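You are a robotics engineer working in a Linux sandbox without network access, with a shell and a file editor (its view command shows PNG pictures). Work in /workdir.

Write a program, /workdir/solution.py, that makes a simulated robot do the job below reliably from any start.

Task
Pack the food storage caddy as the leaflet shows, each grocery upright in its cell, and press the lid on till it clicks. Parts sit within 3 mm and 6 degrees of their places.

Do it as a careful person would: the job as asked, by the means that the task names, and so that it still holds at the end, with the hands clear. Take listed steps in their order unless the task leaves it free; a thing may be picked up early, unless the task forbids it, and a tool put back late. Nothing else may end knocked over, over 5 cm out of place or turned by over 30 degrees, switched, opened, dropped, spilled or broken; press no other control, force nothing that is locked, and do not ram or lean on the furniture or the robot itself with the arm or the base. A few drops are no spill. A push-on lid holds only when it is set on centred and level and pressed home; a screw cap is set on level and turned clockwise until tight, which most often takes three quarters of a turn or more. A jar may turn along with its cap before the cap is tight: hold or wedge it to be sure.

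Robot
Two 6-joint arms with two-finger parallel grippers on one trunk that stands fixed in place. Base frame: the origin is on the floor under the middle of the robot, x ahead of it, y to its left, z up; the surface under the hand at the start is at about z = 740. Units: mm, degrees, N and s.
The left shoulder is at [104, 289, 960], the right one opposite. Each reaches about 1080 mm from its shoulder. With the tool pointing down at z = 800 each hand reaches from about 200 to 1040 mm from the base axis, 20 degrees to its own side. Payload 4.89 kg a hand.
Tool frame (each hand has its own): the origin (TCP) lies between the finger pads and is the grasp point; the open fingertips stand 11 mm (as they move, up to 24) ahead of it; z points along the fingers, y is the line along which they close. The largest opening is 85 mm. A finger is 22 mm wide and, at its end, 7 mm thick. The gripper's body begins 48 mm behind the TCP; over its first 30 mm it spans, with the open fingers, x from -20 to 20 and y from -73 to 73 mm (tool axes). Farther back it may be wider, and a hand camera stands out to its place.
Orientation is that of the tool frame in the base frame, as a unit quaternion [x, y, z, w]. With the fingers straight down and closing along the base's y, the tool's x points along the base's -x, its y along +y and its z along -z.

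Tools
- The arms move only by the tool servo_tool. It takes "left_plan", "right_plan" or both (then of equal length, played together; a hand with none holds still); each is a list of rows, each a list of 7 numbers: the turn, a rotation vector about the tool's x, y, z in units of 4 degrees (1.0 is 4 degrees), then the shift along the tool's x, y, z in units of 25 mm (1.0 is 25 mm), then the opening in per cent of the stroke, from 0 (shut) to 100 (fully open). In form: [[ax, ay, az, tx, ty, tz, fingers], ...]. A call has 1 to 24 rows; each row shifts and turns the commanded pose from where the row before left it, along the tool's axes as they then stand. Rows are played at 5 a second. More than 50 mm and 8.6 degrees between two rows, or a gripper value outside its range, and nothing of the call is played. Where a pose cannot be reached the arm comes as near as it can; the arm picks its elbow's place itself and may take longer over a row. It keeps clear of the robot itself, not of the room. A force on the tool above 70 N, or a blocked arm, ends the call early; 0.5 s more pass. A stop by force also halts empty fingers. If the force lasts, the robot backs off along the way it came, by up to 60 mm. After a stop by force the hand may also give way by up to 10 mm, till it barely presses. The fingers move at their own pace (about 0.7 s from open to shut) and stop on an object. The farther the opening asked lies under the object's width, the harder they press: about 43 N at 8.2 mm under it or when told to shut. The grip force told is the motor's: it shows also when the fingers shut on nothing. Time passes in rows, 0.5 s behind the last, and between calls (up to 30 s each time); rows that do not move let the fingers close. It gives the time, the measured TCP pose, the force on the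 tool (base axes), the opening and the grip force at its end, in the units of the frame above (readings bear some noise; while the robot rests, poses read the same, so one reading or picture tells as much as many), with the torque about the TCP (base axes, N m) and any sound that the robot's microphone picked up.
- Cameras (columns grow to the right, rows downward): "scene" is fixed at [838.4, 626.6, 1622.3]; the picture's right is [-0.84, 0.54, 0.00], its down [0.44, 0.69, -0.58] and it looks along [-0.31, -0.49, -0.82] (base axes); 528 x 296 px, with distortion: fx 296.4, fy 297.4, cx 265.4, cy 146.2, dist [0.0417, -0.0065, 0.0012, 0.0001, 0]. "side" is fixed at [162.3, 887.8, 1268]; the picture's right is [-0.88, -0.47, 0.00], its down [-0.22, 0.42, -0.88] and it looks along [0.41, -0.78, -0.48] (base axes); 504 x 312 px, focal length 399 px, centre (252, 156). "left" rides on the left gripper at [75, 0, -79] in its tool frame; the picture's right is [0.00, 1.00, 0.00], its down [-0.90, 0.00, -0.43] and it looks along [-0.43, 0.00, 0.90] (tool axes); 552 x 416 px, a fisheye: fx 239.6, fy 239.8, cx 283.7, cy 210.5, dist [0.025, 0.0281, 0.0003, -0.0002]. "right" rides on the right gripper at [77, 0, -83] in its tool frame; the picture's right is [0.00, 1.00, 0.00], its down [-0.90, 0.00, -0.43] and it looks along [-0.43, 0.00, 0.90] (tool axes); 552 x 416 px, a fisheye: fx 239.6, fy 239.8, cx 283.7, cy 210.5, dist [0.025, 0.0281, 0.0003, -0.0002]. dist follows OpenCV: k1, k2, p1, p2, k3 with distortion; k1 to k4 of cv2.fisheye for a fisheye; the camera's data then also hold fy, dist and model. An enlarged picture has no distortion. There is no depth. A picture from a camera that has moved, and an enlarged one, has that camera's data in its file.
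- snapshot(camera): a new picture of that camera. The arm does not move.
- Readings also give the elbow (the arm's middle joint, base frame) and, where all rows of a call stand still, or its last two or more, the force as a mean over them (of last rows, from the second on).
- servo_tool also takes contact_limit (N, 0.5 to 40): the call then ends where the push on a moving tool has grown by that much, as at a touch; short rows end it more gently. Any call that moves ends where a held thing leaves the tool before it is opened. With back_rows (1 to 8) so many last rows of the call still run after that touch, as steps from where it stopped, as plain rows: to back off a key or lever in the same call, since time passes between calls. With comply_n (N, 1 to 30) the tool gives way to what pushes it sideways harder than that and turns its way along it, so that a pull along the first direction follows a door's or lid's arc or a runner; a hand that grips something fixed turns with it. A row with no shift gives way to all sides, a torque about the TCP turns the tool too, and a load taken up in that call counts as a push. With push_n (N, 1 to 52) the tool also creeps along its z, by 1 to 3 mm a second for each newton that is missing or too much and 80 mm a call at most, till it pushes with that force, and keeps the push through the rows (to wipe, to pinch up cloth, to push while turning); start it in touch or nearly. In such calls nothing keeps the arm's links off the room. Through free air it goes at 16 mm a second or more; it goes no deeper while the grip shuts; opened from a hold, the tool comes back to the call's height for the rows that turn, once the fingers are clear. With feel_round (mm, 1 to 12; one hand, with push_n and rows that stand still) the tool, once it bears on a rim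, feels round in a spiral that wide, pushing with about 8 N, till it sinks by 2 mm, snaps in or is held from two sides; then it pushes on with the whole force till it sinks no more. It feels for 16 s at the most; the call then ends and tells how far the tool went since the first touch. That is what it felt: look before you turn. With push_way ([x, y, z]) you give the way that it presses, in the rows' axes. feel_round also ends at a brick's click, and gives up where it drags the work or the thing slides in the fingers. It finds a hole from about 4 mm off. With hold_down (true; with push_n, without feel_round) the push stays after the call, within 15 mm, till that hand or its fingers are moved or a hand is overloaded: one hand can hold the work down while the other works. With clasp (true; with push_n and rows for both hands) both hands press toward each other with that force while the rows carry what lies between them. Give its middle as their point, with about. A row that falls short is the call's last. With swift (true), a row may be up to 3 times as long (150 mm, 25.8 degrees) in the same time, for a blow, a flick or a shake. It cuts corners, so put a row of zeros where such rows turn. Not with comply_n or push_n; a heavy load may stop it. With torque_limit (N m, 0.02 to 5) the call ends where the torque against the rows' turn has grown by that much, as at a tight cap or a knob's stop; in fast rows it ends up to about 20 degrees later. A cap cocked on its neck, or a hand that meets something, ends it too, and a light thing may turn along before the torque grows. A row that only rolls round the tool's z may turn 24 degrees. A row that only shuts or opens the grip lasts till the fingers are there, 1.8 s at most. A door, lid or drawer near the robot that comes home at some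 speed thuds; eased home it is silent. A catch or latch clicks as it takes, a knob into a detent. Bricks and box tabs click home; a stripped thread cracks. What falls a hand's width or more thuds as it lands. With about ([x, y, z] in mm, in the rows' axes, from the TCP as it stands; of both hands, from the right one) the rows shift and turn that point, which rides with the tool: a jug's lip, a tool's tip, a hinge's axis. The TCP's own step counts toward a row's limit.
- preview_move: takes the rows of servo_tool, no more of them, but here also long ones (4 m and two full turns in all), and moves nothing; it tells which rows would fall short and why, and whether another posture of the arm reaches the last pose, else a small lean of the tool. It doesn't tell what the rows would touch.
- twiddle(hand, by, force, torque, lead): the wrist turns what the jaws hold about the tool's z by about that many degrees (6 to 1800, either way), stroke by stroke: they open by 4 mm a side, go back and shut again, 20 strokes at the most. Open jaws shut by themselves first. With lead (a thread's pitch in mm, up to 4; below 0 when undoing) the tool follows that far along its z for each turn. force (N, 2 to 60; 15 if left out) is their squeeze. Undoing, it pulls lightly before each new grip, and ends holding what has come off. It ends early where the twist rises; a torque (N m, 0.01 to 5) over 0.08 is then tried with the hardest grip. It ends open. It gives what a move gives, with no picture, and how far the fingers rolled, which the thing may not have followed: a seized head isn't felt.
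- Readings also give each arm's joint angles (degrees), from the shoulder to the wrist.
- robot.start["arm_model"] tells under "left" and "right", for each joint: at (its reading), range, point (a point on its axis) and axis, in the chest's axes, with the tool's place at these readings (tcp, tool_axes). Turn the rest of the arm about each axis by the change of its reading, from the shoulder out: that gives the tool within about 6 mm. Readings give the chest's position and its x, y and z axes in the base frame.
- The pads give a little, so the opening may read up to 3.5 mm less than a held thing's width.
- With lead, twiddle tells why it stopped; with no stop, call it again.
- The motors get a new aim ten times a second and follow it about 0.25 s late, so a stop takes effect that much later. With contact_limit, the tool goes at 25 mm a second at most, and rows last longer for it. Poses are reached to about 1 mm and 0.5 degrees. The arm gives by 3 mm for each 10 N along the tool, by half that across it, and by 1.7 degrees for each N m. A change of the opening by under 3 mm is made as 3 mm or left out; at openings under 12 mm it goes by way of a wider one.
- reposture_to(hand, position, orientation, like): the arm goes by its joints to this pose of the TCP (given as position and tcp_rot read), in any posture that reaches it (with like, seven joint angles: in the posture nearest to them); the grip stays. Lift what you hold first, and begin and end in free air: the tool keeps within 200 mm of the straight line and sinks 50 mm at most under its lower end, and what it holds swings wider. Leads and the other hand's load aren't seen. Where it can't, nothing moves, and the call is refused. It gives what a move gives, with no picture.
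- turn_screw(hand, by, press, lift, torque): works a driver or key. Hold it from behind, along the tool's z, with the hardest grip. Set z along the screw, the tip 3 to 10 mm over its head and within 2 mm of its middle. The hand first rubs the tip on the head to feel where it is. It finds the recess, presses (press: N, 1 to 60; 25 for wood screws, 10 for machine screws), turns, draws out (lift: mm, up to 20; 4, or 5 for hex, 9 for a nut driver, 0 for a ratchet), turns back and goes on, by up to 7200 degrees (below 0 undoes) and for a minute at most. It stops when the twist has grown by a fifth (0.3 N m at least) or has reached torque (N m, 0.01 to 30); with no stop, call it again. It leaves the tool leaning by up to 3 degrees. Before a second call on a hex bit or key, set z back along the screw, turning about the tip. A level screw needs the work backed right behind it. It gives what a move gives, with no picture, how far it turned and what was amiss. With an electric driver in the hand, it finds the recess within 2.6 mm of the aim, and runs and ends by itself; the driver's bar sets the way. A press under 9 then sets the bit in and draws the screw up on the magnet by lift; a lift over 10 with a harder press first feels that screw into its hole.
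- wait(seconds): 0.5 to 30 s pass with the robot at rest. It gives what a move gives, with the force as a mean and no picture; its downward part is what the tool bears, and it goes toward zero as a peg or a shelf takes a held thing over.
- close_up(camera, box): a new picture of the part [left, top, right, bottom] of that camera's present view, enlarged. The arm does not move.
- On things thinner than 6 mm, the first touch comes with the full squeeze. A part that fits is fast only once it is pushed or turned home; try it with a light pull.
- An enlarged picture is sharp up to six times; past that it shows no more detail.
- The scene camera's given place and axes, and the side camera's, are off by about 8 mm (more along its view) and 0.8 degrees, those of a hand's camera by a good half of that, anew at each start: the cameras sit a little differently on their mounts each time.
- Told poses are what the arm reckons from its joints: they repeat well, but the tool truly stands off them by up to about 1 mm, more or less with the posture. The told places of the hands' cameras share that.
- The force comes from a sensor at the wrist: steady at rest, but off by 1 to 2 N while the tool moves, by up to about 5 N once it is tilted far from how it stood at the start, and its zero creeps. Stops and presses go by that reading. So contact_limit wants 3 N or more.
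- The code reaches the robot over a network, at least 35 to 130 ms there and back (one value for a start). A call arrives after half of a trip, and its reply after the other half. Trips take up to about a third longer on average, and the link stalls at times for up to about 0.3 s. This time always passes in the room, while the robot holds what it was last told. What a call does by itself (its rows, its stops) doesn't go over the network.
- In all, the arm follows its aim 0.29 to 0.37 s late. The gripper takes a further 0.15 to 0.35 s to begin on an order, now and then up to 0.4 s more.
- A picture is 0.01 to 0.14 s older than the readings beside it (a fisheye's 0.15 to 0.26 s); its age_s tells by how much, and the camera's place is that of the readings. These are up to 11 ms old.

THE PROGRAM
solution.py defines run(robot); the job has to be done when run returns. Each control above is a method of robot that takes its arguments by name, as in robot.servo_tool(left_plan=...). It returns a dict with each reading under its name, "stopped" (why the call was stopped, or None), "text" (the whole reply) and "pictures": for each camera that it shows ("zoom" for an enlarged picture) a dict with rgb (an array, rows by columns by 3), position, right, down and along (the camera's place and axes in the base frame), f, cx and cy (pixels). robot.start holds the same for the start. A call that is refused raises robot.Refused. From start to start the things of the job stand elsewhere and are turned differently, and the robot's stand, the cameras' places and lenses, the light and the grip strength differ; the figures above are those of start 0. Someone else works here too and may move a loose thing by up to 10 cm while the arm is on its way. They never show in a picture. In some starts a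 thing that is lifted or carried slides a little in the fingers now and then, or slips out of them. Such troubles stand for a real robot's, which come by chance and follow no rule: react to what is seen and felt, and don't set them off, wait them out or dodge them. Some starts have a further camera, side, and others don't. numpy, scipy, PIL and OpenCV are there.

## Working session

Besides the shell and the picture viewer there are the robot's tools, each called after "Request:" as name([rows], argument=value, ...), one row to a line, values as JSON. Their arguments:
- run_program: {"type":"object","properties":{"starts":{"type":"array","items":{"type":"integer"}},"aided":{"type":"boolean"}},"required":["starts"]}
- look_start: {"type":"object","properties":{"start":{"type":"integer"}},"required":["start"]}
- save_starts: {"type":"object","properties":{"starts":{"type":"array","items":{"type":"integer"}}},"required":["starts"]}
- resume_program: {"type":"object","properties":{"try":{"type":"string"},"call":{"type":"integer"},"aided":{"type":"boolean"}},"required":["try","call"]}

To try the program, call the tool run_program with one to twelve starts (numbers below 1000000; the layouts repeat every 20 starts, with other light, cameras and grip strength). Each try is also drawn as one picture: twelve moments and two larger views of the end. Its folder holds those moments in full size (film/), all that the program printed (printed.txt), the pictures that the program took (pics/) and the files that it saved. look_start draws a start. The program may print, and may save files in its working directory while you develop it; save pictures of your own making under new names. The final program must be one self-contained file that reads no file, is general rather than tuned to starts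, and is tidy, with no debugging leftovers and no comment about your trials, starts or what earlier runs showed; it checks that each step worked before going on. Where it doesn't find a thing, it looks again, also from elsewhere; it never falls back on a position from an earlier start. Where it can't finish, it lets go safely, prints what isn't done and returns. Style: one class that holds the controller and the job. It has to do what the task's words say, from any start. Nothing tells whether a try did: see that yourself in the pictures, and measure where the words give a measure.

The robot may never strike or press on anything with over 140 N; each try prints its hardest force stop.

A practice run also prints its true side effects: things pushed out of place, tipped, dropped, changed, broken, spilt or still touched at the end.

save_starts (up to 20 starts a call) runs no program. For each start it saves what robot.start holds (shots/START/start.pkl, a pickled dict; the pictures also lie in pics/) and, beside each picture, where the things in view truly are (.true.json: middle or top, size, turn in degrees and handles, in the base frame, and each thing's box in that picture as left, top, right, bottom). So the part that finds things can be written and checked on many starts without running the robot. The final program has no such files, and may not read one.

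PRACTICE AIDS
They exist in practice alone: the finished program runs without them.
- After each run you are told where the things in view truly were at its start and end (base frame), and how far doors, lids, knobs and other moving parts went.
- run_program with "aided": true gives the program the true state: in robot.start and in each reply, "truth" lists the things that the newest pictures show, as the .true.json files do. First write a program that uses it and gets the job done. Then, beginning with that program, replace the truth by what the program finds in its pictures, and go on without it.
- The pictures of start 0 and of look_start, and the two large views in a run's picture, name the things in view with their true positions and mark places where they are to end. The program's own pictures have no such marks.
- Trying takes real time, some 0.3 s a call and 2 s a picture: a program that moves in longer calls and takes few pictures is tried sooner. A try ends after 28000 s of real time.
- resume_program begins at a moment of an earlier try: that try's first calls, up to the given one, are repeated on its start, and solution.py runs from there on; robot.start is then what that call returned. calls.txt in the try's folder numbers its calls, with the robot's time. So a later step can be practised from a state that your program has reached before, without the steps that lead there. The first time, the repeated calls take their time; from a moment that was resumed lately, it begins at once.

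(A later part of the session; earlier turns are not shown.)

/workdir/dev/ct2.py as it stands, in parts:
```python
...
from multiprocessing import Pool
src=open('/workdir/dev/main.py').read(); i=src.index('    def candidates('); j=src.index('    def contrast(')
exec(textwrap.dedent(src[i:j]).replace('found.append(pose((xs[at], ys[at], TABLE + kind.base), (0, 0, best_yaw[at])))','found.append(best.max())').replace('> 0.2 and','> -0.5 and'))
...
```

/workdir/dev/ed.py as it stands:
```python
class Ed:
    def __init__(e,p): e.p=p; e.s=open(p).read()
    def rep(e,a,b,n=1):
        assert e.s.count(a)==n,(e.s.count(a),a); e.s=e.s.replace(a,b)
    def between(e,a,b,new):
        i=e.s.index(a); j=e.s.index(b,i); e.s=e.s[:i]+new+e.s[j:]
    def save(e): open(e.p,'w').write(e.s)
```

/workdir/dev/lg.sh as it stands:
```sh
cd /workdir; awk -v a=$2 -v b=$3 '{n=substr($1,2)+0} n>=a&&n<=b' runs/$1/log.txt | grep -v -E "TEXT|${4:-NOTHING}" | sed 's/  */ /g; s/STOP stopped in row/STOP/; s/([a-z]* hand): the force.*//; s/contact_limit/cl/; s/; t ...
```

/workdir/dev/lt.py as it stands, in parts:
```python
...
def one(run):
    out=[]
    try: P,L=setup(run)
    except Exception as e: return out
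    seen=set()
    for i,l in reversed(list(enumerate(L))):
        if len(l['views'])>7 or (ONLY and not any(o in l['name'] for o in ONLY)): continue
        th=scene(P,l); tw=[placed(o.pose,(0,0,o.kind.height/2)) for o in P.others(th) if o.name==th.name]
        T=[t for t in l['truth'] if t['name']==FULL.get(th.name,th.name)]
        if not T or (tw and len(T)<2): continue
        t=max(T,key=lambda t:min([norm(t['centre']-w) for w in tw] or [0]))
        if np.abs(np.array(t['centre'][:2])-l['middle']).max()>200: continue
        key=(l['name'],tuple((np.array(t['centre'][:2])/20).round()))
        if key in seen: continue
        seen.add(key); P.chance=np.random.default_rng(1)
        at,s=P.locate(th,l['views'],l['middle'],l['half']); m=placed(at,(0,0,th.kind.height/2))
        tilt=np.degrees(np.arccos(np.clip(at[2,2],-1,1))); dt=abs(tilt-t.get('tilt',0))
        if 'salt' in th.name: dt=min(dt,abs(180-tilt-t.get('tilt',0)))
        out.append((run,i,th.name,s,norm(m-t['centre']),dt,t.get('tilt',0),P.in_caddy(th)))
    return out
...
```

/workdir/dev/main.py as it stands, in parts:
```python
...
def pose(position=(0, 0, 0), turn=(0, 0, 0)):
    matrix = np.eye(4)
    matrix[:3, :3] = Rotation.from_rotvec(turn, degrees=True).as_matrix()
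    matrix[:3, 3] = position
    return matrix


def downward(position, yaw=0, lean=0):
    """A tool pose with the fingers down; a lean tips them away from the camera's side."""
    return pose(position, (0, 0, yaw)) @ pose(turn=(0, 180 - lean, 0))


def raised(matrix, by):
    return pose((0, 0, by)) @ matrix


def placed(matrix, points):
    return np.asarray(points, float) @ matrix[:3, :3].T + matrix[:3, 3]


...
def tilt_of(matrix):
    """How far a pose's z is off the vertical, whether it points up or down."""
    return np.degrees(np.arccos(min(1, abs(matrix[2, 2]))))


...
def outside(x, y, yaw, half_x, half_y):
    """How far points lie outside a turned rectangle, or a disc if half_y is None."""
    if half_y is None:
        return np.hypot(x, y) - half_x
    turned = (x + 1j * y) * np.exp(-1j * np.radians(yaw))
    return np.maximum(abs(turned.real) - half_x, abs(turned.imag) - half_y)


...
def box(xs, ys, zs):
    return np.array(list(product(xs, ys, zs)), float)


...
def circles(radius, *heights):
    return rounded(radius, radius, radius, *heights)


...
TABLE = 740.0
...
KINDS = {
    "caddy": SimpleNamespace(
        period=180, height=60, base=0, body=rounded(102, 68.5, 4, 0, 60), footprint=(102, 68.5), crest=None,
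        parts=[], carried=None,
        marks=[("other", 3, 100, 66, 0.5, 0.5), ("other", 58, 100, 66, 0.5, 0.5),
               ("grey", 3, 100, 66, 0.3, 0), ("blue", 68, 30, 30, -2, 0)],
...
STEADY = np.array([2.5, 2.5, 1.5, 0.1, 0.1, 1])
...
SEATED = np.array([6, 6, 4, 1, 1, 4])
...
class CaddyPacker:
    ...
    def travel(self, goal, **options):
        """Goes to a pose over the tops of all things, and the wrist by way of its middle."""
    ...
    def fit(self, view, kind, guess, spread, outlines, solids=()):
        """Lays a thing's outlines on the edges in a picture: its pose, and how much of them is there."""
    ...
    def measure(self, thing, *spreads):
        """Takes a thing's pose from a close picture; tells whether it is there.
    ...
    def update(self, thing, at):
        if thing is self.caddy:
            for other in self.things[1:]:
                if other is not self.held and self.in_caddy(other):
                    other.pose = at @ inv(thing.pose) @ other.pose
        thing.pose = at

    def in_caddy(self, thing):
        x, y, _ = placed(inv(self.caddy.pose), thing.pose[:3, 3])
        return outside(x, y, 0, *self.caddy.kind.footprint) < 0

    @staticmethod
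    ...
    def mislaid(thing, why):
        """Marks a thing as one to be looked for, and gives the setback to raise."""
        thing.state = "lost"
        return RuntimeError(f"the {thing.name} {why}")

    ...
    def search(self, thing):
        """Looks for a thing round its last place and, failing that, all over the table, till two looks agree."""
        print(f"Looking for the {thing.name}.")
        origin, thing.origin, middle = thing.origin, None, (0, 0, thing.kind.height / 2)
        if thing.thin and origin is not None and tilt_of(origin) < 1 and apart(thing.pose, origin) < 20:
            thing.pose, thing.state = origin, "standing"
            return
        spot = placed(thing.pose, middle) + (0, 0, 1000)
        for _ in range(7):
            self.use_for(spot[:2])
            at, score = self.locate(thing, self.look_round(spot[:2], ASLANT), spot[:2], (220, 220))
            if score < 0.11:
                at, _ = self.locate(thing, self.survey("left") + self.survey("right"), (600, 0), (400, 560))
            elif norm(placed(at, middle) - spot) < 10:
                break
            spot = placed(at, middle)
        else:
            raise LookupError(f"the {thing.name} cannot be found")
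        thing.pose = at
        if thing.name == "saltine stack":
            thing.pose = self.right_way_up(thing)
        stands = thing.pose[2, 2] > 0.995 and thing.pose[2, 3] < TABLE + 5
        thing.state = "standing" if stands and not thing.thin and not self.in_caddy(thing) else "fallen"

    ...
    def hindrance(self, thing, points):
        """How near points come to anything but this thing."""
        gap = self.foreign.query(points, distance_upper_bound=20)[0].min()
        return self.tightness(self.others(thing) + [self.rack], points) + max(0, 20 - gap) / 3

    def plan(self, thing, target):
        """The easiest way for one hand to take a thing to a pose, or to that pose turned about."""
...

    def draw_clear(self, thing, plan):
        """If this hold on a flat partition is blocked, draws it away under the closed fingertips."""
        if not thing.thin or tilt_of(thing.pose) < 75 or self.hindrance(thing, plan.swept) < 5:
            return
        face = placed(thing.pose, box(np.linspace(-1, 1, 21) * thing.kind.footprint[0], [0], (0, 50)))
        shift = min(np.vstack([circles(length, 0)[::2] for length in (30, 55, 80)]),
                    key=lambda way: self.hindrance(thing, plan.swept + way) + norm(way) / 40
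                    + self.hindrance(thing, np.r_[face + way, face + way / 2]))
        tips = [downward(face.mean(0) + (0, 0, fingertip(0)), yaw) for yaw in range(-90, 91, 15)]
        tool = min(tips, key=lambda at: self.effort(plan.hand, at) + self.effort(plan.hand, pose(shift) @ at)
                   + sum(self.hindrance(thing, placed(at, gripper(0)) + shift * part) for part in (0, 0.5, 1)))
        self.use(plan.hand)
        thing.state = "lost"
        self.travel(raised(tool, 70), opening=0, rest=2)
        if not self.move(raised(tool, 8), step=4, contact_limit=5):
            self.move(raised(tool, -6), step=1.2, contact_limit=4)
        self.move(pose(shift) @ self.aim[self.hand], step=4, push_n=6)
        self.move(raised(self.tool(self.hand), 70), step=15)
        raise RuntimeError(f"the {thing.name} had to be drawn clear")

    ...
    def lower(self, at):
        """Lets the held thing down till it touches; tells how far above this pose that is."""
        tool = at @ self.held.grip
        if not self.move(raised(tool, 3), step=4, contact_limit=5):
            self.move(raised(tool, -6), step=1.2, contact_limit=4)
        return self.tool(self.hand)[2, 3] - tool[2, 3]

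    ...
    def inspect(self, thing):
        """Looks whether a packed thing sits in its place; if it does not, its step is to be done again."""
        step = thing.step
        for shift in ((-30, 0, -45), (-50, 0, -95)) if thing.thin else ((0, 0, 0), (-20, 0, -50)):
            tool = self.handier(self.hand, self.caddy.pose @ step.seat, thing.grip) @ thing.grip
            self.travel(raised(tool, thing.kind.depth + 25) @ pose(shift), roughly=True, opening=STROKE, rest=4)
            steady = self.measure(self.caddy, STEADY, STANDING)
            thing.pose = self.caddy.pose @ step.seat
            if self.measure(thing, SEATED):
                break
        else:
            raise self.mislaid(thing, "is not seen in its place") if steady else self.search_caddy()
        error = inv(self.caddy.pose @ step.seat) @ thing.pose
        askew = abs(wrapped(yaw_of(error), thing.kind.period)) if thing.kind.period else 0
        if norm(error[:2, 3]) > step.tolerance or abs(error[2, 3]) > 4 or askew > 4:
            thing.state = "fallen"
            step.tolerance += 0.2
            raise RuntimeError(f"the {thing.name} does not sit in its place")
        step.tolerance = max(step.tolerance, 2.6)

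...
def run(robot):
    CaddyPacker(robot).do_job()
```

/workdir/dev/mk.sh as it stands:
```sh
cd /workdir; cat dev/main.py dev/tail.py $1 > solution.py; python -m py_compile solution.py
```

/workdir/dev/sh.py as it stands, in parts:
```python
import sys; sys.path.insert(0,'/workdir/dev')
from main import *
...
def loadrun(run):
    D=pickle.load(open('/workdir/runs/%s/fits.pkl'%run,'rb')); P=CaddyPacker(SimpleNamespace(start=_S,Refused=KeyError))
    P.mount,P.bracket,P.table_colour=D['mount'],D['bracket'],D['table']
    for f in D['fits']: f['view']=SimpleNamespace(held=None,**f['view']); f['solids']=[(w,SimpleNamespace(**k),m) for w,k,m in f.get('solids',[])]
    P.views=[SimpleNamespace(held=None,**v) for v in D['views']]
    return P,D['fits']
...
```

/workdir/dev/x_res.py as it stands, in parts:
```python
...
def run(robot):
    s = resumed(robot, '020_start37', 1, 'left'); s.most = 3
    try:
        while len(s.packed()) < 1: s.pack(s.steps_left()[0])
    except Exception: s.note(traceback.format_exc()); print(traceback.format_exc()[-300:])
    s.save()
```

```bash
cd /workdir && python - <<'EOF'
import sys; sys.path.insert(0,'/workdir/dev')
from ed import Ed
e=Ed('/workdir/dev/main.py')
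e.rep("if self.measure(thing, SEATED):","if self.measure(thing, STEADY, SEATED):")
e.save()
EOF
cat > dev/acc.py <<'EOF'
import sys; sys.path.insert(0,'/workdir/dev')
from sh import *
import re,glob,os
from multiprocessing import Pool
num=lambda s: np.array([float(x) for x in re.findall(r'-?\d+\.?\d*',s)])
def one(run):
    L=open(run+'/log.txt').read().split('\n'); out=[]; P,F=loadrun(os.path.basename(run))
    for i,l in enumerate(L):
        if not re.match(r'\[\d+\] short ',l): continue
        mv=[x for x in L[max(0,i-14):i] if ' mv ' in x]; nx=[x for x in L[i:i+16]]
        rel=[x for x in nx if ' mv ' in x]; ft=[x for x in nx if re.search(r'FIT \d+ (can|jar|saltine)',x) and 'HELD' not in x]
        if not rel or not ft or not any('RESULT' in x for x in nx): continue
        g=lambda x:num(re.search(r'mv . (\[.*?\])',x).group(1))
        f=F[int(re.search(r'FIT (\d+)',ft[0]).group(1))]; k=KINDS[f['name']]
        at,sup=P.fit(f['view'],k,f['guess'],STEADY,k.outlines,f['solids'])
        out.append((f['name'],(g(rel[0])-g(mv[-1]))[:2],(at-f['guess'])[:2,3],f['view'].hand))
    return out
if __name__=='__main__':
    R=sum(Pool(2).map(one,sorted(sum([glob.glob('/workdir/runs/%s*'%a) for a in sys.argv[1:]],[]))),[])
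    for n in ('can','jar','saltine stack'):
        r=[x for x in R if x[0]==n and norm(x[2])<4]; E=np.array([x[1] for x in r]); D=np.array([x[2] for x in r]); b=(E*D).sum()/(E*E).sum()
        print(n,len(r),'tool err rms',np.sqrt((E**2).sum(1).mean()).round(2),'result rms',np.sqrt((D**2).sum(1).mean()).round(2),'slope %.2f'%b,'rest rms',np.sqrt(((D-b*E)**2).sum(1).mean()).round(2),'means',E.mean(0),D.mean(0),'max',norm(D,axis=1).max().round(2))
EOF
python dev/acc.py 022 020; grep -n -A22 "def put" dev/main_v1.py | head -50
```

```text
can 38 tool err rms 0.99 result rms 1.13 slope 0.87 rest rms 0.73 means [0.01 0.05] [0.43 0.03] max 1.96
jar 32 tool err rms 0.73 result rms 1.11 slope 0.93 rest rms 0.88 means [ 0.07 -0.06] [-0.38 -0.17] max 1.98
saltine stack 46 tool err rms 0.65 result rms 1.25 slope 0.40 rest rms 1.23 means [0.11 0.04] [-0.22 -0.02] max 3.13
700:    def put(self, seat):
701-        """Sets the held thing at a pose given in the caddy's frame."""
702-        thing = self.held
703-        entry = 66 if "partition" in thing.name else 97
704-
705-        def tool(height):
706-            at = upright(self.caddy.pose, yaw_of(self.caddy.pose)) @ seat
707-            return raised(at, TABLE + height - at[2, 3]) @ thing.grip
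708-
709-        for height in (CARRY, entry):
710-            self.travel(tool(height), rest=2)
711-            self.measure_held()
712-            if not self.measure(self.caddy, STANDING) and thing.name != "lid":
713-                raise RuntimeError("the caddy is not where it was")
714-        self.settle(tool(entry - 2))
715-        if thing.name == "lid":
716-            self.go(tool(64), step=5, contact_limit=5)
717-            self.settle(tool(64))
718-        short = self.lower(tool(seat[2, 3]))
719-        self.note("short", short)
720-        if thing.name == "lid":
721-            self.go(self.aim[self.hand], rest=20, push_n=45)
722-            self.note("pressed", self.tool(self.hand)[2, 3] - tool(seat[2, 3])[2, 3], self.reading["text"])
```

```bash
cd /workdir && python - <<'EOF'
import sys; sys.path.insert(0,'/workdir/dev')
from ed import Ed
e=Ed('/workdir/dev/main.py')
e.rep('''        """Lets the held thing down till it touches; tells how far above this pose that is."""
        tool = at @ self.held.grip
''','''        """Lets the held thing straight down till it touches; tells how far above this pose that is."""
        tool = raised(self.aim[self.hand], (at @ self.held.grip - self.aim[self.hand])[2, 3])
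''')
e.between("    def draw_clear(","        tips = [downward(face.mean(0)",'''    def draw_clear(self, thing, plan):
        """Draws a flat partition away under the closed fingertips, if that frees a hold that has failed."""
        if not (thing.thin and thing.tried and tilt_of(thing.pose) > 75):
            return
        face = placed(thing.pose, box(np.linspace(-1, 1, 21) * thing.kind.footprint[0], [0], (0, 50)))
        lifted, swept = face + (0, 0, 10), plan.swept + (0, 0, 10)
        ways = [way for way in np.vstack([circles(length, 0)[::2] for length in (15, 30, 55, 80)])
                if (self.in_caddy(face + way) == self.in_caddy(face.mean(0))).all()
                and self.hindrance(thing, swept + way) < self.hindrance(thing, swept) - 3]
        if not ways:
            return
        shift = min(ways, key=lambda way: self.hindrance(thing, swept + way) + norm(way) / 40
                    + self.hindrance(thing, np.r_[lifted + way, lifted + way / 2]))
''')
e.rep('''        thing.state = "lost"
        self.travel(raised(tool, 70), opening=0, rest=2)''','''        thing.state, thing.tried = "lost", []
        self.travel(raised(tool, 70), opening=0, rest=2)''')
e.rep('''    def in_caddy(self, thing):
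        x, y, _ = placed(inv(self.caddy.pose), thing.pose[:3, 3])
        return outside(x, y, 0, *self.caddy.kind.footprint) < 0
''','''    def in_caddy(self, points):
        x, y, _ = placed(inv(self.caddy.pose), points).T
        return outside(x, y, 0, *self.caddy.kind.footprint) < -1.5
''')
e.rep("self.in_caddy(other):","self.in_caddy(other.pose[:3, 3]):")
e.rep('''        stands = thing.pose[2, 2] > 0.995 and thing.pose[2, 3] < TABLE + 5
        thing.state = "standing" if stands and not thing.thin and not self.in_caddy(thing) else "fallen"''','''        stands = thing.pose[2, 2] > 0.995 and thing.pose[2, 3] < TABLE + 5 and not self.in_caddy(thing.pose[:3, 3])
        thing.state = "standing" if stands and not thing.thin else "fallen"''')
e.save()
e=Ed('/workdir/dev/lt.py'); e.rep("P.in_caddy(th)","P.in_caddy(th.pose[:3,3])"); e.save()
e=Ed('/workdir/dev/acc.py'); e.rep("f['view'].hand))","f['view'].hand,f['view'].told@inv(P.bracket[f['view'].hand]),run[-11:],f['truth'] and (np.array(f['truth']['centre'])-at[:3,3])[:2]))")
e.s+='''        T=np.array([np.r_[x[2]-x[1],0]@x[4][:3,:3] for x in r])[:,:2]; print('   rest in tool frame mean',T.mean(0),'sd',T.std(0))
        if 'salt' in n:
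            for x,t in zip(r,T):
                if norm(t)>1.4: print('     ',x[5],x[3],t,'true-est',None if x[6] is None else (np.r_[x[6],0]@x[4][:3,:3])[:2])
'''; e.save()
EOF
python dev/acc.py 022 020 019 017
```

```text
can 67 tool err rms 0.91 result rms 1.06 slope 0.90 rest rms 0.68 means [0.  0.1] [0.4  0.03] max 1.96
   rest in tool frame mean [-0.47 -0.13] sd [0.35 0.32]
jar 60 tool err rms 0.68 result rms 1.07 slope 0.88 rest rms 0.88 means [ 0.02 -0.04] [-0.44 -0.14] max 1.98
   rest in tool frame mean [ 0.72 -0.17] sd [0.4  0.29]
saltine stack 90 tool err rms 0.72 result rms 1.37 slope 0.57 rest rms 1.3 means [0.1  0.06] [-0.16 -0.02] max 3.65
   rest in tool frame mean [0.41 0.01] sd [1.06 0.71]
      017_start16 left [-3.76 -0.32] true-est [-0.35  0.35]
      017_start19 left [-1.64  1.54] true-est [-0.77  0.28]
      017_start20 left [-0.6  -1.87] true-est [ 0.25 -0.29]
      017_start22 left [ 1.45 -2.33] true-est [-0.39 -0.07]
      017_start23 left [ 1.58 -0.04] true-est [0.47 0.47]
      017_start24 left [ 2.56 -0.46] true-est [-0.34 -0.71]
      017_start25 right [1.74 0.37] true-est [ 0.05 -0.27]
      019_start12 left [0.09 1.67] true-est [ 1.18 -0.86]
      019_start12 right [-2.94 -0.46] true-est [ 0.09 -0.4 ]
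      /019_start3 right [ 2.26 -0.63] true-est [-0.31  0.13]
      /019_start3 left [-2.54  0.52] true-est [-0.29  0.07]
      019_start30 left [1.65 0.46] true-est [ 0.04 -0.37]
      020_start32 left [-2.38  1.74] true-est [-0.06 -1.12]
      020_start35 left [0.58 2.35] true-est [1.15 0.07]
      022_start38 left [-0.07 -1.83] true-est None
      022_start40 left [ 1.41 -0.23] true-est None
      022_start41 left [-0.42 -1.43] true-est None
      022_start42 left [0.49 1.51] true-est None
      022_start43 left [1.67 0.39] true-est None
      022_start44 left [-1.93  1.  ] true-est None
      022_start46 right [1.55 1.13] true-est None
      022_start47 left [3.01 1.65] true-est None
      022_start48 right [ 0.69 -1.34] true-est None
      022_start48 right [-2.63 -0.13] true-est None
      022_start49 left [1.79 0.54] true-est None
```

```bash
cd /workdir && for r in 017_start16 017_start24 019_start3 022_start47; do echo == $r; grep -E 'FIT.*saltine|RESULT salt' runs/$r/log.txt | grep -E 'HELD|RESULT' | sed 's/  */ /g; s/saltine stack//; s/at \[[^]]*\]//' | cut -c1-130 | head -9; done; grep -n -B14 'RESULT salt' runs/022_start47/log.txt | sed 's/  */ /g' | grep -v TEXT | cut -c1-150 | sed -n 1,30p
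```

```text
== 017_start16
[149] FIT 27  HELD sup 1.00 d [-6.4 0.2 -0.9] [0. 0.1 0.3]  true-est(tool) [ 0.6 0.3 -0.7] yaw 0.5 tilt 0
[152] FIT 29  HELD sup 1.00 d [-0. 0.1 -0.8] [0.1 0. 0.2]  true-est(tool) [ 0.2 -0.5 -1.5] yaw 0.3 tilt 0
[166] RESULT  True [-0.3 -0.35 0.17] [ 0.02 -0.16 -0.16]
[179] FIT 35  HELD sup 1.00 d [ 1.4 0.2 -2.4] [-0.1 0. 0.1]  true-est(tool) [ 1. -0.8 -1.8] yaw -0.3 tilt 0
[182] FIT 37  HELD sup 0.99 d [ 0. -0. 0.1] [-0. 0. -0.1]  true-est(tool) [ 0.7 -0.6 -1.3] yaw -0.3 tilt 0
[196] RESULT  True [-1.42 -0.02 0.25] [ 0.06 -0.13 -0.19]
== 017_start24
[156] FIT 27  HELD sup 1.00 d [ 1. 0.3 -1.1] [ 0. 0. -0.]  true-est(tool) [ 0.2 -0.8 -0.2] yaw -0.3 tilt 0
[159] FIT 29  HELD sup 0.99 d [ 0.1 0. -0. ] [0. 0. 0.1]  true-est(tool) [ 0.6 -0.5 -1.1] yaw -0.4 tilt 1
[173] RESULT  True [1.26 0.72 0.47] [ 0. -0.12 -179.76]
[185] FIT 35  HELD sup 1.00 d [ 0.3 0.2 -5.8] [-0. 0.1 0. ]  true-est(tool) [ 0.2 -0.8 -0.7] yaw -0.2 tilt 0
[188] FIT 37  HELD sup 1.00 d [-0. -0. -0.] [-0. 0.1 0. ]  true-est(tool) [ 0.7 -0.3 -1. ] yaw -0.3 tilt 0
[202] RESULT  True [-0.16 -0.43 0.34] [ -0.15 0.02 -179.88]
== 019_start3
[316] FIT 41  HELD sup 0.71 d [ 1.6 -0.1 -0.3] [ 0. -0. -0.1]  true-est(tool) [ 0.6 -0.1 -2.7] yaw 0.4 tilt 5
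[319] FIT 44  HELD sup 0.65 d [ 0.7 -0.2 -0.4] [ 0. -0.1 0.1]  true-est(tool) [ 0.9 0.3 -3.2] yaw -0.1 tilt 5
[334] RESULT  [1.95 1.23 0.2 ] [0.01 0.12 0.32]
[343] FIT 49  HELD sup 1.00 d [ 0.1 -0.2 -6.1] [-0. 0.1 0.1]  true-est(tool) [-0. 0.5 -0.6] yaw -0.2 tilt 0
[346] FIT 52  HELD sup 1.00 d [-0.1 0. 0.1] [-0. 0.1 0.2]  true-est(tool) [ 0.9 0.4 -0.5] yaw -0.4 tilt 0
[362] RESULT  [0.19 0.11 0.44] [ 0.04 0.12 -0.31]
[377] FIT 59  HELD sup 1.00 d [-0.2 0.3 -6.9] [-0.1 0.1 0.1]  true-est(tool) [ 0.4 -0.8 -2.2] yaw 0.3 tilt 0
[380] FIT 61  HELD sup 0.99 d [ 0. 0. -0.1] [-0. 0.1 0. ]  true-est(tool) [ 0.3 -0.9 -1.7] yaw 0.3 tilt 0
[394] RESULT  [ 0.44 -0.82 0.62] [ 0.05 -0.31 0.01]
== 022_start47
[151] FIT 31  HELD sup 0.99 d [0.8 0.3 0.5] [-0. 0.1 0. ]  
[154] FIT 34  HELD sup 0.99 d [0. 0. 0.] [0. 0. 0.]  
[168] RESULT  [-0.83 -0.24 0.2 ] [0.02 0.03 0.15]
[181] FIT 42  HELD sup 1.00 d [ 0.9 0.9 -0.2] [-0. 0. -0.1]  
[184] FIT 44  HELD sup 1.00 d [-0. 0.1 0. ] [0. 0. 0.1]  
[198] RESULT  [-0.06 -0.92 0.31] [ 0.12 -0.24 0.37]
[445] RESULT  [-0.05 -0.95 -0.03] [ 0.08 -0.21 0.42]
[450] RESULT  [-0.43 -0.02 0.09] [ 0.01 -0.19 0.11]
155-[158] mv l [367.4 -62.2 846.4] yaw -3.9 e [ 0. -0.2 0.9] [0. 0.2 0. ] F [-0.2, 0.0, 0.1] w 48.8 28.5 t 240.0 
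156-[159] mv l [367.5 -62. 847. ] yaw -3.8 e [-0.5 0.5 0.6] [-0. -0.2 0.1] F [0.2, -0.4, -0.3] w 48.8 27.8 t 241.1 
157-[160] mv l [367.1 -62.4 847.1] yaw -3.8 e [-0.2 0.1 0.9] [-0. -0.3 0.1] F [0.4, -0.3, -0.8] w 48.8 27.9 t 242.1 
158-[161] mv l [367.2 -62.3 847.2] yaw -3.8 e [-0.2 0.1 1.1] [0. 0.2 0.1] F [0.9, 0.0, 0.2] w 48.8 28.5 t 243.2 
159-[162] mv l [367.4 -62.2 829.4] yaw -3.9 {'contact_limit': 5} e [-0.2 -0.4 1.4] [-0.1 -0.2 0. ] F [0.3, 0.0, -0.1] w 48.8 27.7 t 244.9 
160-[163] mv l [367.4 -62.2 820.4] yaw -3.9 {'contact_limit': 4} e [ 0.1 0.2 -6.2] [-0. -0.1 0. ] F [0.1, -0.1, 1.0] w 48.8 27.9 t 246.4 STOP stopped 
162-[163] short 0.19029857321140753
163-[164] mv l [367.3 -62. 826.6] yaw -3.9 {'opening': 58.5} e [0. 0. 0.] [-0. 0. -0.] F [0.1, -0.3, 0.1] w 58.8 0.0 t 248.3 
164-[165] mv l [367.3 -62. 875.6] yaw -3.9 e [ 0.4 -0. -0. ] [-0. 0. -0.] F [0.9, -0.5, -0.4] w 58.8 0.0 t 249.8 
165-[166] mv l [367.5 -62.2 876. ] yaw -3.9 {'opening': 85.3} e [0.6 0.1 0.4] [-0. -0.1 0. ] F [0.8, -0.2, -0.3] w 84.8 0.1 t 251.5 
166-[167] FIT 37 caddy sup 0.95 d [-0.1 -0.1 0.6] [ 0. -0. -0.] at [401.7 -64. 741.2] 
167-[167] FIT 38 caddy sup 0.95 d [-0.1 -0.1 0.6] [ 0. -0. -0.] at [401.7 -64. 741.2] 
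168-[168] FIT 39 saltine stack sup 1.00 d [-0.8 -0.2 0.2] [0. 0. 0.2] at [367.5 -62. 745.4] 
169:[168] RESULT saltine stack [-0.83 -0.24 0.2 ] [0.02 0.03 0.15]
--
189-[187] mv r [434.3 -66.6 847.1] yaw -3.9 {'contact_limit': 5} e [-0.3 -0.9 0.5] [-0.1 0.2 0.4] F [-0.2, -0.5, -0.5] w 48.8 27.9 t 281.6 
190-[188] mv r [434.3 -66.6 847.1] yaw -3.9 e [-0.3 -1. 0.4] [-0.1 0.2 0.4] F [0.1, -0.2, -0.5] w 48.8 27.8 t 282.7 
191-[189] mv r [434.1 -65.9 847.4] yaw -3.6 e [ 0.4 -0.7 0.7] [ 0.3 -0. 0.1] F [0.1, -0.3, -0.7] w 48.8 27.7 t 283.8 
192-[190] mv r [434.6 -66. 847.7] yaw -3.8 e [-0.1 -1.4 0.3] [ 0.1 0.3 -0.1] F [0.2, 0.0, -0.9] w 48.8 27.8 t 284.9 
193-[191] mv r [434.3 -65.4 847.5] yaw -3.9 e [-0.4 -0.6 0.4] [ 0.1 0.4 -0.2] F [0.1, -0.4, -0.8] w 48.8 27.9 t 286.0 
194-[192] mv r [434.3 -66.6 830.1] yaw -3.9 {'contact_limit': 5} e [ 0.3 -1.2 1. ] [-0.1 0.2 -0.2] F [0.3, -0.3, -0.6] w 48.8 27.8 t 287.7 
195-[193] mv r [434.3 -66.6 821.1] yaw -3.9 {'contact_limit': 4} e [-0. -1.3 -6.3] [ 0. 0.2 -0.2] F [0.5, -0.3, 0.1] w 48.8 27.6 t 289.2 STOP stopped 
197-[193] short 0.2820396641621983
198-[194] mv r [434.2 -67.9 827.4] yaw -3.7 {'opening': 58.5} e [0. 0. 0.] [ 0. 0. -0.] F [0.3, -0.1, 0.0] w 58.8 0.1 t 291.1 
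199-[195] mv r [434.2 -67.9 876.4] yaw -3.7 e [-0.1 0. 0.4] [-0.1 0. -0. ] F [-0.2, -0.2, -1.1] w 58.8 0.1 t 292.6 
200-[196] mv r [434.3 -66.6 876.3] yaw -3.9 {'opening': 85.3} e [-0.1 0.3 0.1] [-0.1 0.2 0.4] F [0.1, -0.6, -0.8] w 84.8 0.0 t 294.3 
201-[197] FIT 46 caddy sup 1.00 d [ 0.1 -0. 0.1] [-0. -0.1 -0. ] at [401.9 -63.5 740.3] 
202-[198] FIT 47 saltine stack sup 0.99 d [-0.1 -0.9 0.3] [ 0.1 -0.2 0.4] at [435.2 -66.7 744.6] 
203:[198] RESULT saltine stack [-0.06 -0.92 0.31] [ 0.12 -0.24 0.37]
--
```

```bash
cd /workdir && grep -E '^\[10[4-5]\]' runs/022_start45/log.txt | cut -c1-90; sh dev/lg.sh 022_start45 76 80 | cut -c1-140; sed -i "s/resumed(robot, '020_start37', 1, 'left')/resumed(robot, '022_start45', 1, 'left')/; s/s.most = 3/s.most = 4/" dev/x_res.py; sh dev/mk.sh dev/x_res.py
```

```text
[104]   mv l [416.9  -2.1 937.2] yaw -0.0 {'opening': 85.3} e [-0.8  0.1  0.1] [-0.2 -0.1 
[105]  LOCATE 1 long partition 0.62 [520.  -4. 745.] tilt 90
[105] SEARCHED long partition fallen [520.  -4. 745.] tilt 90
[105]  RETRIEVE long partition cost 15.9 right tilt 15 roll -2 grip [  0. -24.  59.] [0.  
[76] mv r [ 450. -560. 1100.] yaw -0.0 {'opening': 85.3} e [-0.3 -0.6 0.2] [-0.5 0.1 -0.2] F [0.4, 0.6, -0.1] w 85.1 0.0 t 129.0 
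[76] FIT 5 long p. HELD sup 0.82 d [0.4 0.7 0.1] [ 0.3 -0.2 -0.4] at [ 480.7 -0.1 1010.4] 
[76] FIT 6 long p. HELD sup 0.82 d [-0. 0.1 -0.1] [ 0.1 -0. -0. ] at [ 480.7 0.1 1010.3] 
[76] FIT 7 long p. HELD sup 0.82 d [-0. 0. -0.] [ 0. -0. -0.] at [ 480.7 0.1 1010.3] 
[76] SHOWN change [ 0.4 0. -0. ] [ 0. -0.2 0. ] sup 0.82 [ 481. -1. 1045.] tilt 0
[77] KEY heard thud
[77] LOST [529.66 0.8 943.77] [525.7 -0. 956.6] stopped in row 11 (left hand): the held thing left the tool
[77] SETBACK the long p. slipped out of the fingers
[77] SEARCH long p. [525.53 -0.16 877.83]
[78] mv l [ 491.7 2.6 1048.4] yaw -0.0 {'opening': 85.3} e [-0. -0.1 -0.5] [ 0. -0.2 0. ] F [-0.2, 0.0, -0.4] w 85.1 0.0 t 135.5 
[80] mv l [513.1 84.3 945.4] yaw -80.0 {'opening': 85.3} e [-0.1 0.3 -0.9] [-0.1 0. -0.1] F [-0.1, -0.4, 0.1] w 85.1 0.0 t 138.9 
```

Request:
resume_program(try="022_start45", call=105, aided=true)

```text
start 45: the program ran to its end; ended at 258 s after 42 calls; force stops 0; side effects: none; picture: runs/023_start45/film.png
truly, at the start (base frame, mm): storage caddy middle [528.0, -1.0, 770.0], turned 95.0 degrees; long partition middle [738.0, 246.0, 780.0], turned -91.0 degrees; short partition middle [703.0, 246.0, 780.0], turned -91.0 degrees; short partition middle [668.0, 247.0, 780.0], turned -91.0 degrees; tomato paste can middle [742.0, -282.0, 783.0], turned 79.0 degrees; tomato paste can middle [638.0, -202.0, 783.0], turned -156.0 degrees; saltine stack middle [396.0, -294.0, 783.0], turned -87.0 degrees; saltine stack middle [787.0, -155.0, 783.0], turned -50.0 degrees; salsa jar middle [739.0, -23.0, 780.0], turned 23.0 degrees; salsa jar middle [553.0, -310.0, 780.0], turned 82.0 degrees; caddy lid middle [500.0, 262.0, 777.0], turned -71.0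 degrees; partition block middle [702.0, 246.0, 748.0], turned -91.0 degrees; medium sauce bottle middle [605.0, 443.0, 799.0], turned -115.0 degrees; hot sauce bottle middle [687.0, 443.0, 799.0], turned -105.0 degrees; price ticket middle [532.0, 447.0, 770.0], turned -90.0 degrees; sardine tin middle [562.0, -435.0, 750.0], turned -2.0 degrees
truly, at the end (base frame, mm): storage caddy middle [529.0, -1.0, 770.0], turned 95.0 degrees; long partition middle [529.0, -1.0, 779.0], turned -85.0 degrees; short partition middle [707.0, 246.0, 780.0], turned -90.0 degrees; short partition middle [672.0, 247.0, 780.0], turned -90.0 degrees; tomato paste can middle [742.0, -282.0, 783.0], turned 79.0 degrees; tomato paste can middle [638.0, -202.0, 783.0], turned -156.0 degrees; saltine stack middle [396.0, -294.0, 783.0], turned -87.0 degrees; saltine stack middle [787.0, -155.0, 783.0], turned -50.0 degrees; salsa jar middle [739.0, -23.0, 780.0], turned 23.0 degrees; salsa jar middle [553.0, -310.0, 780.0], turned 82.0 degrees; caddy lid middle [500.0, 262.0, 777.0], turned -71.0 degrees; yellow mailer left wall top middle [414.0, -570.0, 741.0], turned to 0.0 degrees (shut 90.0, open 0.0); yellow mailer left inner wall middle [414.0, -536.0, 741.0], turned to 0.0 degrees (shut 90.0, open 0.0); yellow mailer left outer wall middle [414.0, -605.0, 741.0], turned to 0.0 degrees (shut 90.0, open 0.0); yellow mailer left back ear middle [506.0, -613.0, 741.0], turned to 0.0 degrees (shut 90.0, open 0.0); yellow mailer left front ear middle [322.0, -613.0, 741.0], turned to -0.0 degrees (shut 90.0, open 0.0)
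truly, parts that move: yellow mailer left wall top turns from 90 (shut) to 0 (open) degrees: 0 at the start, 0 to 0 on the way, 0 at the end; yellow mailer left inner wall turns from 90 (shut) to 0 (open) degrees: 0 at the start, 0 to 0 on the way, 0 at the end; yellow mailer left outer wall turns from 90 (shut) to 0 (open) degrees: 0 at the start, 0 to 0 on the way, 0 at the end; yellow mailer left back ear turns from 90 (shut) to 0 (open) degrees: 0 at the start, 0 to 0 on the way, 0 at the end; yellow mailer left front ear turns from 90 (shut) to 0 (open) degrees: -0 at the start, -0 to -0 on the way, -0 at the end
```

```bash
cd /workdir && sed -i '$s/.*/SEED = 2; OFF = 0.1; Slip.ODDS = {"partition": 0.45, "lid": 0.5, "": 0.25}/' dev/x_slip.py && sh dev/mk.sh dev/x_slip.py && tail -1 solution.py
```

```text
SEED = 2; OFF = 0.1; Slip.ODDS = {"partition": 0.45, "lid": 0.5, "": 0.25}
```

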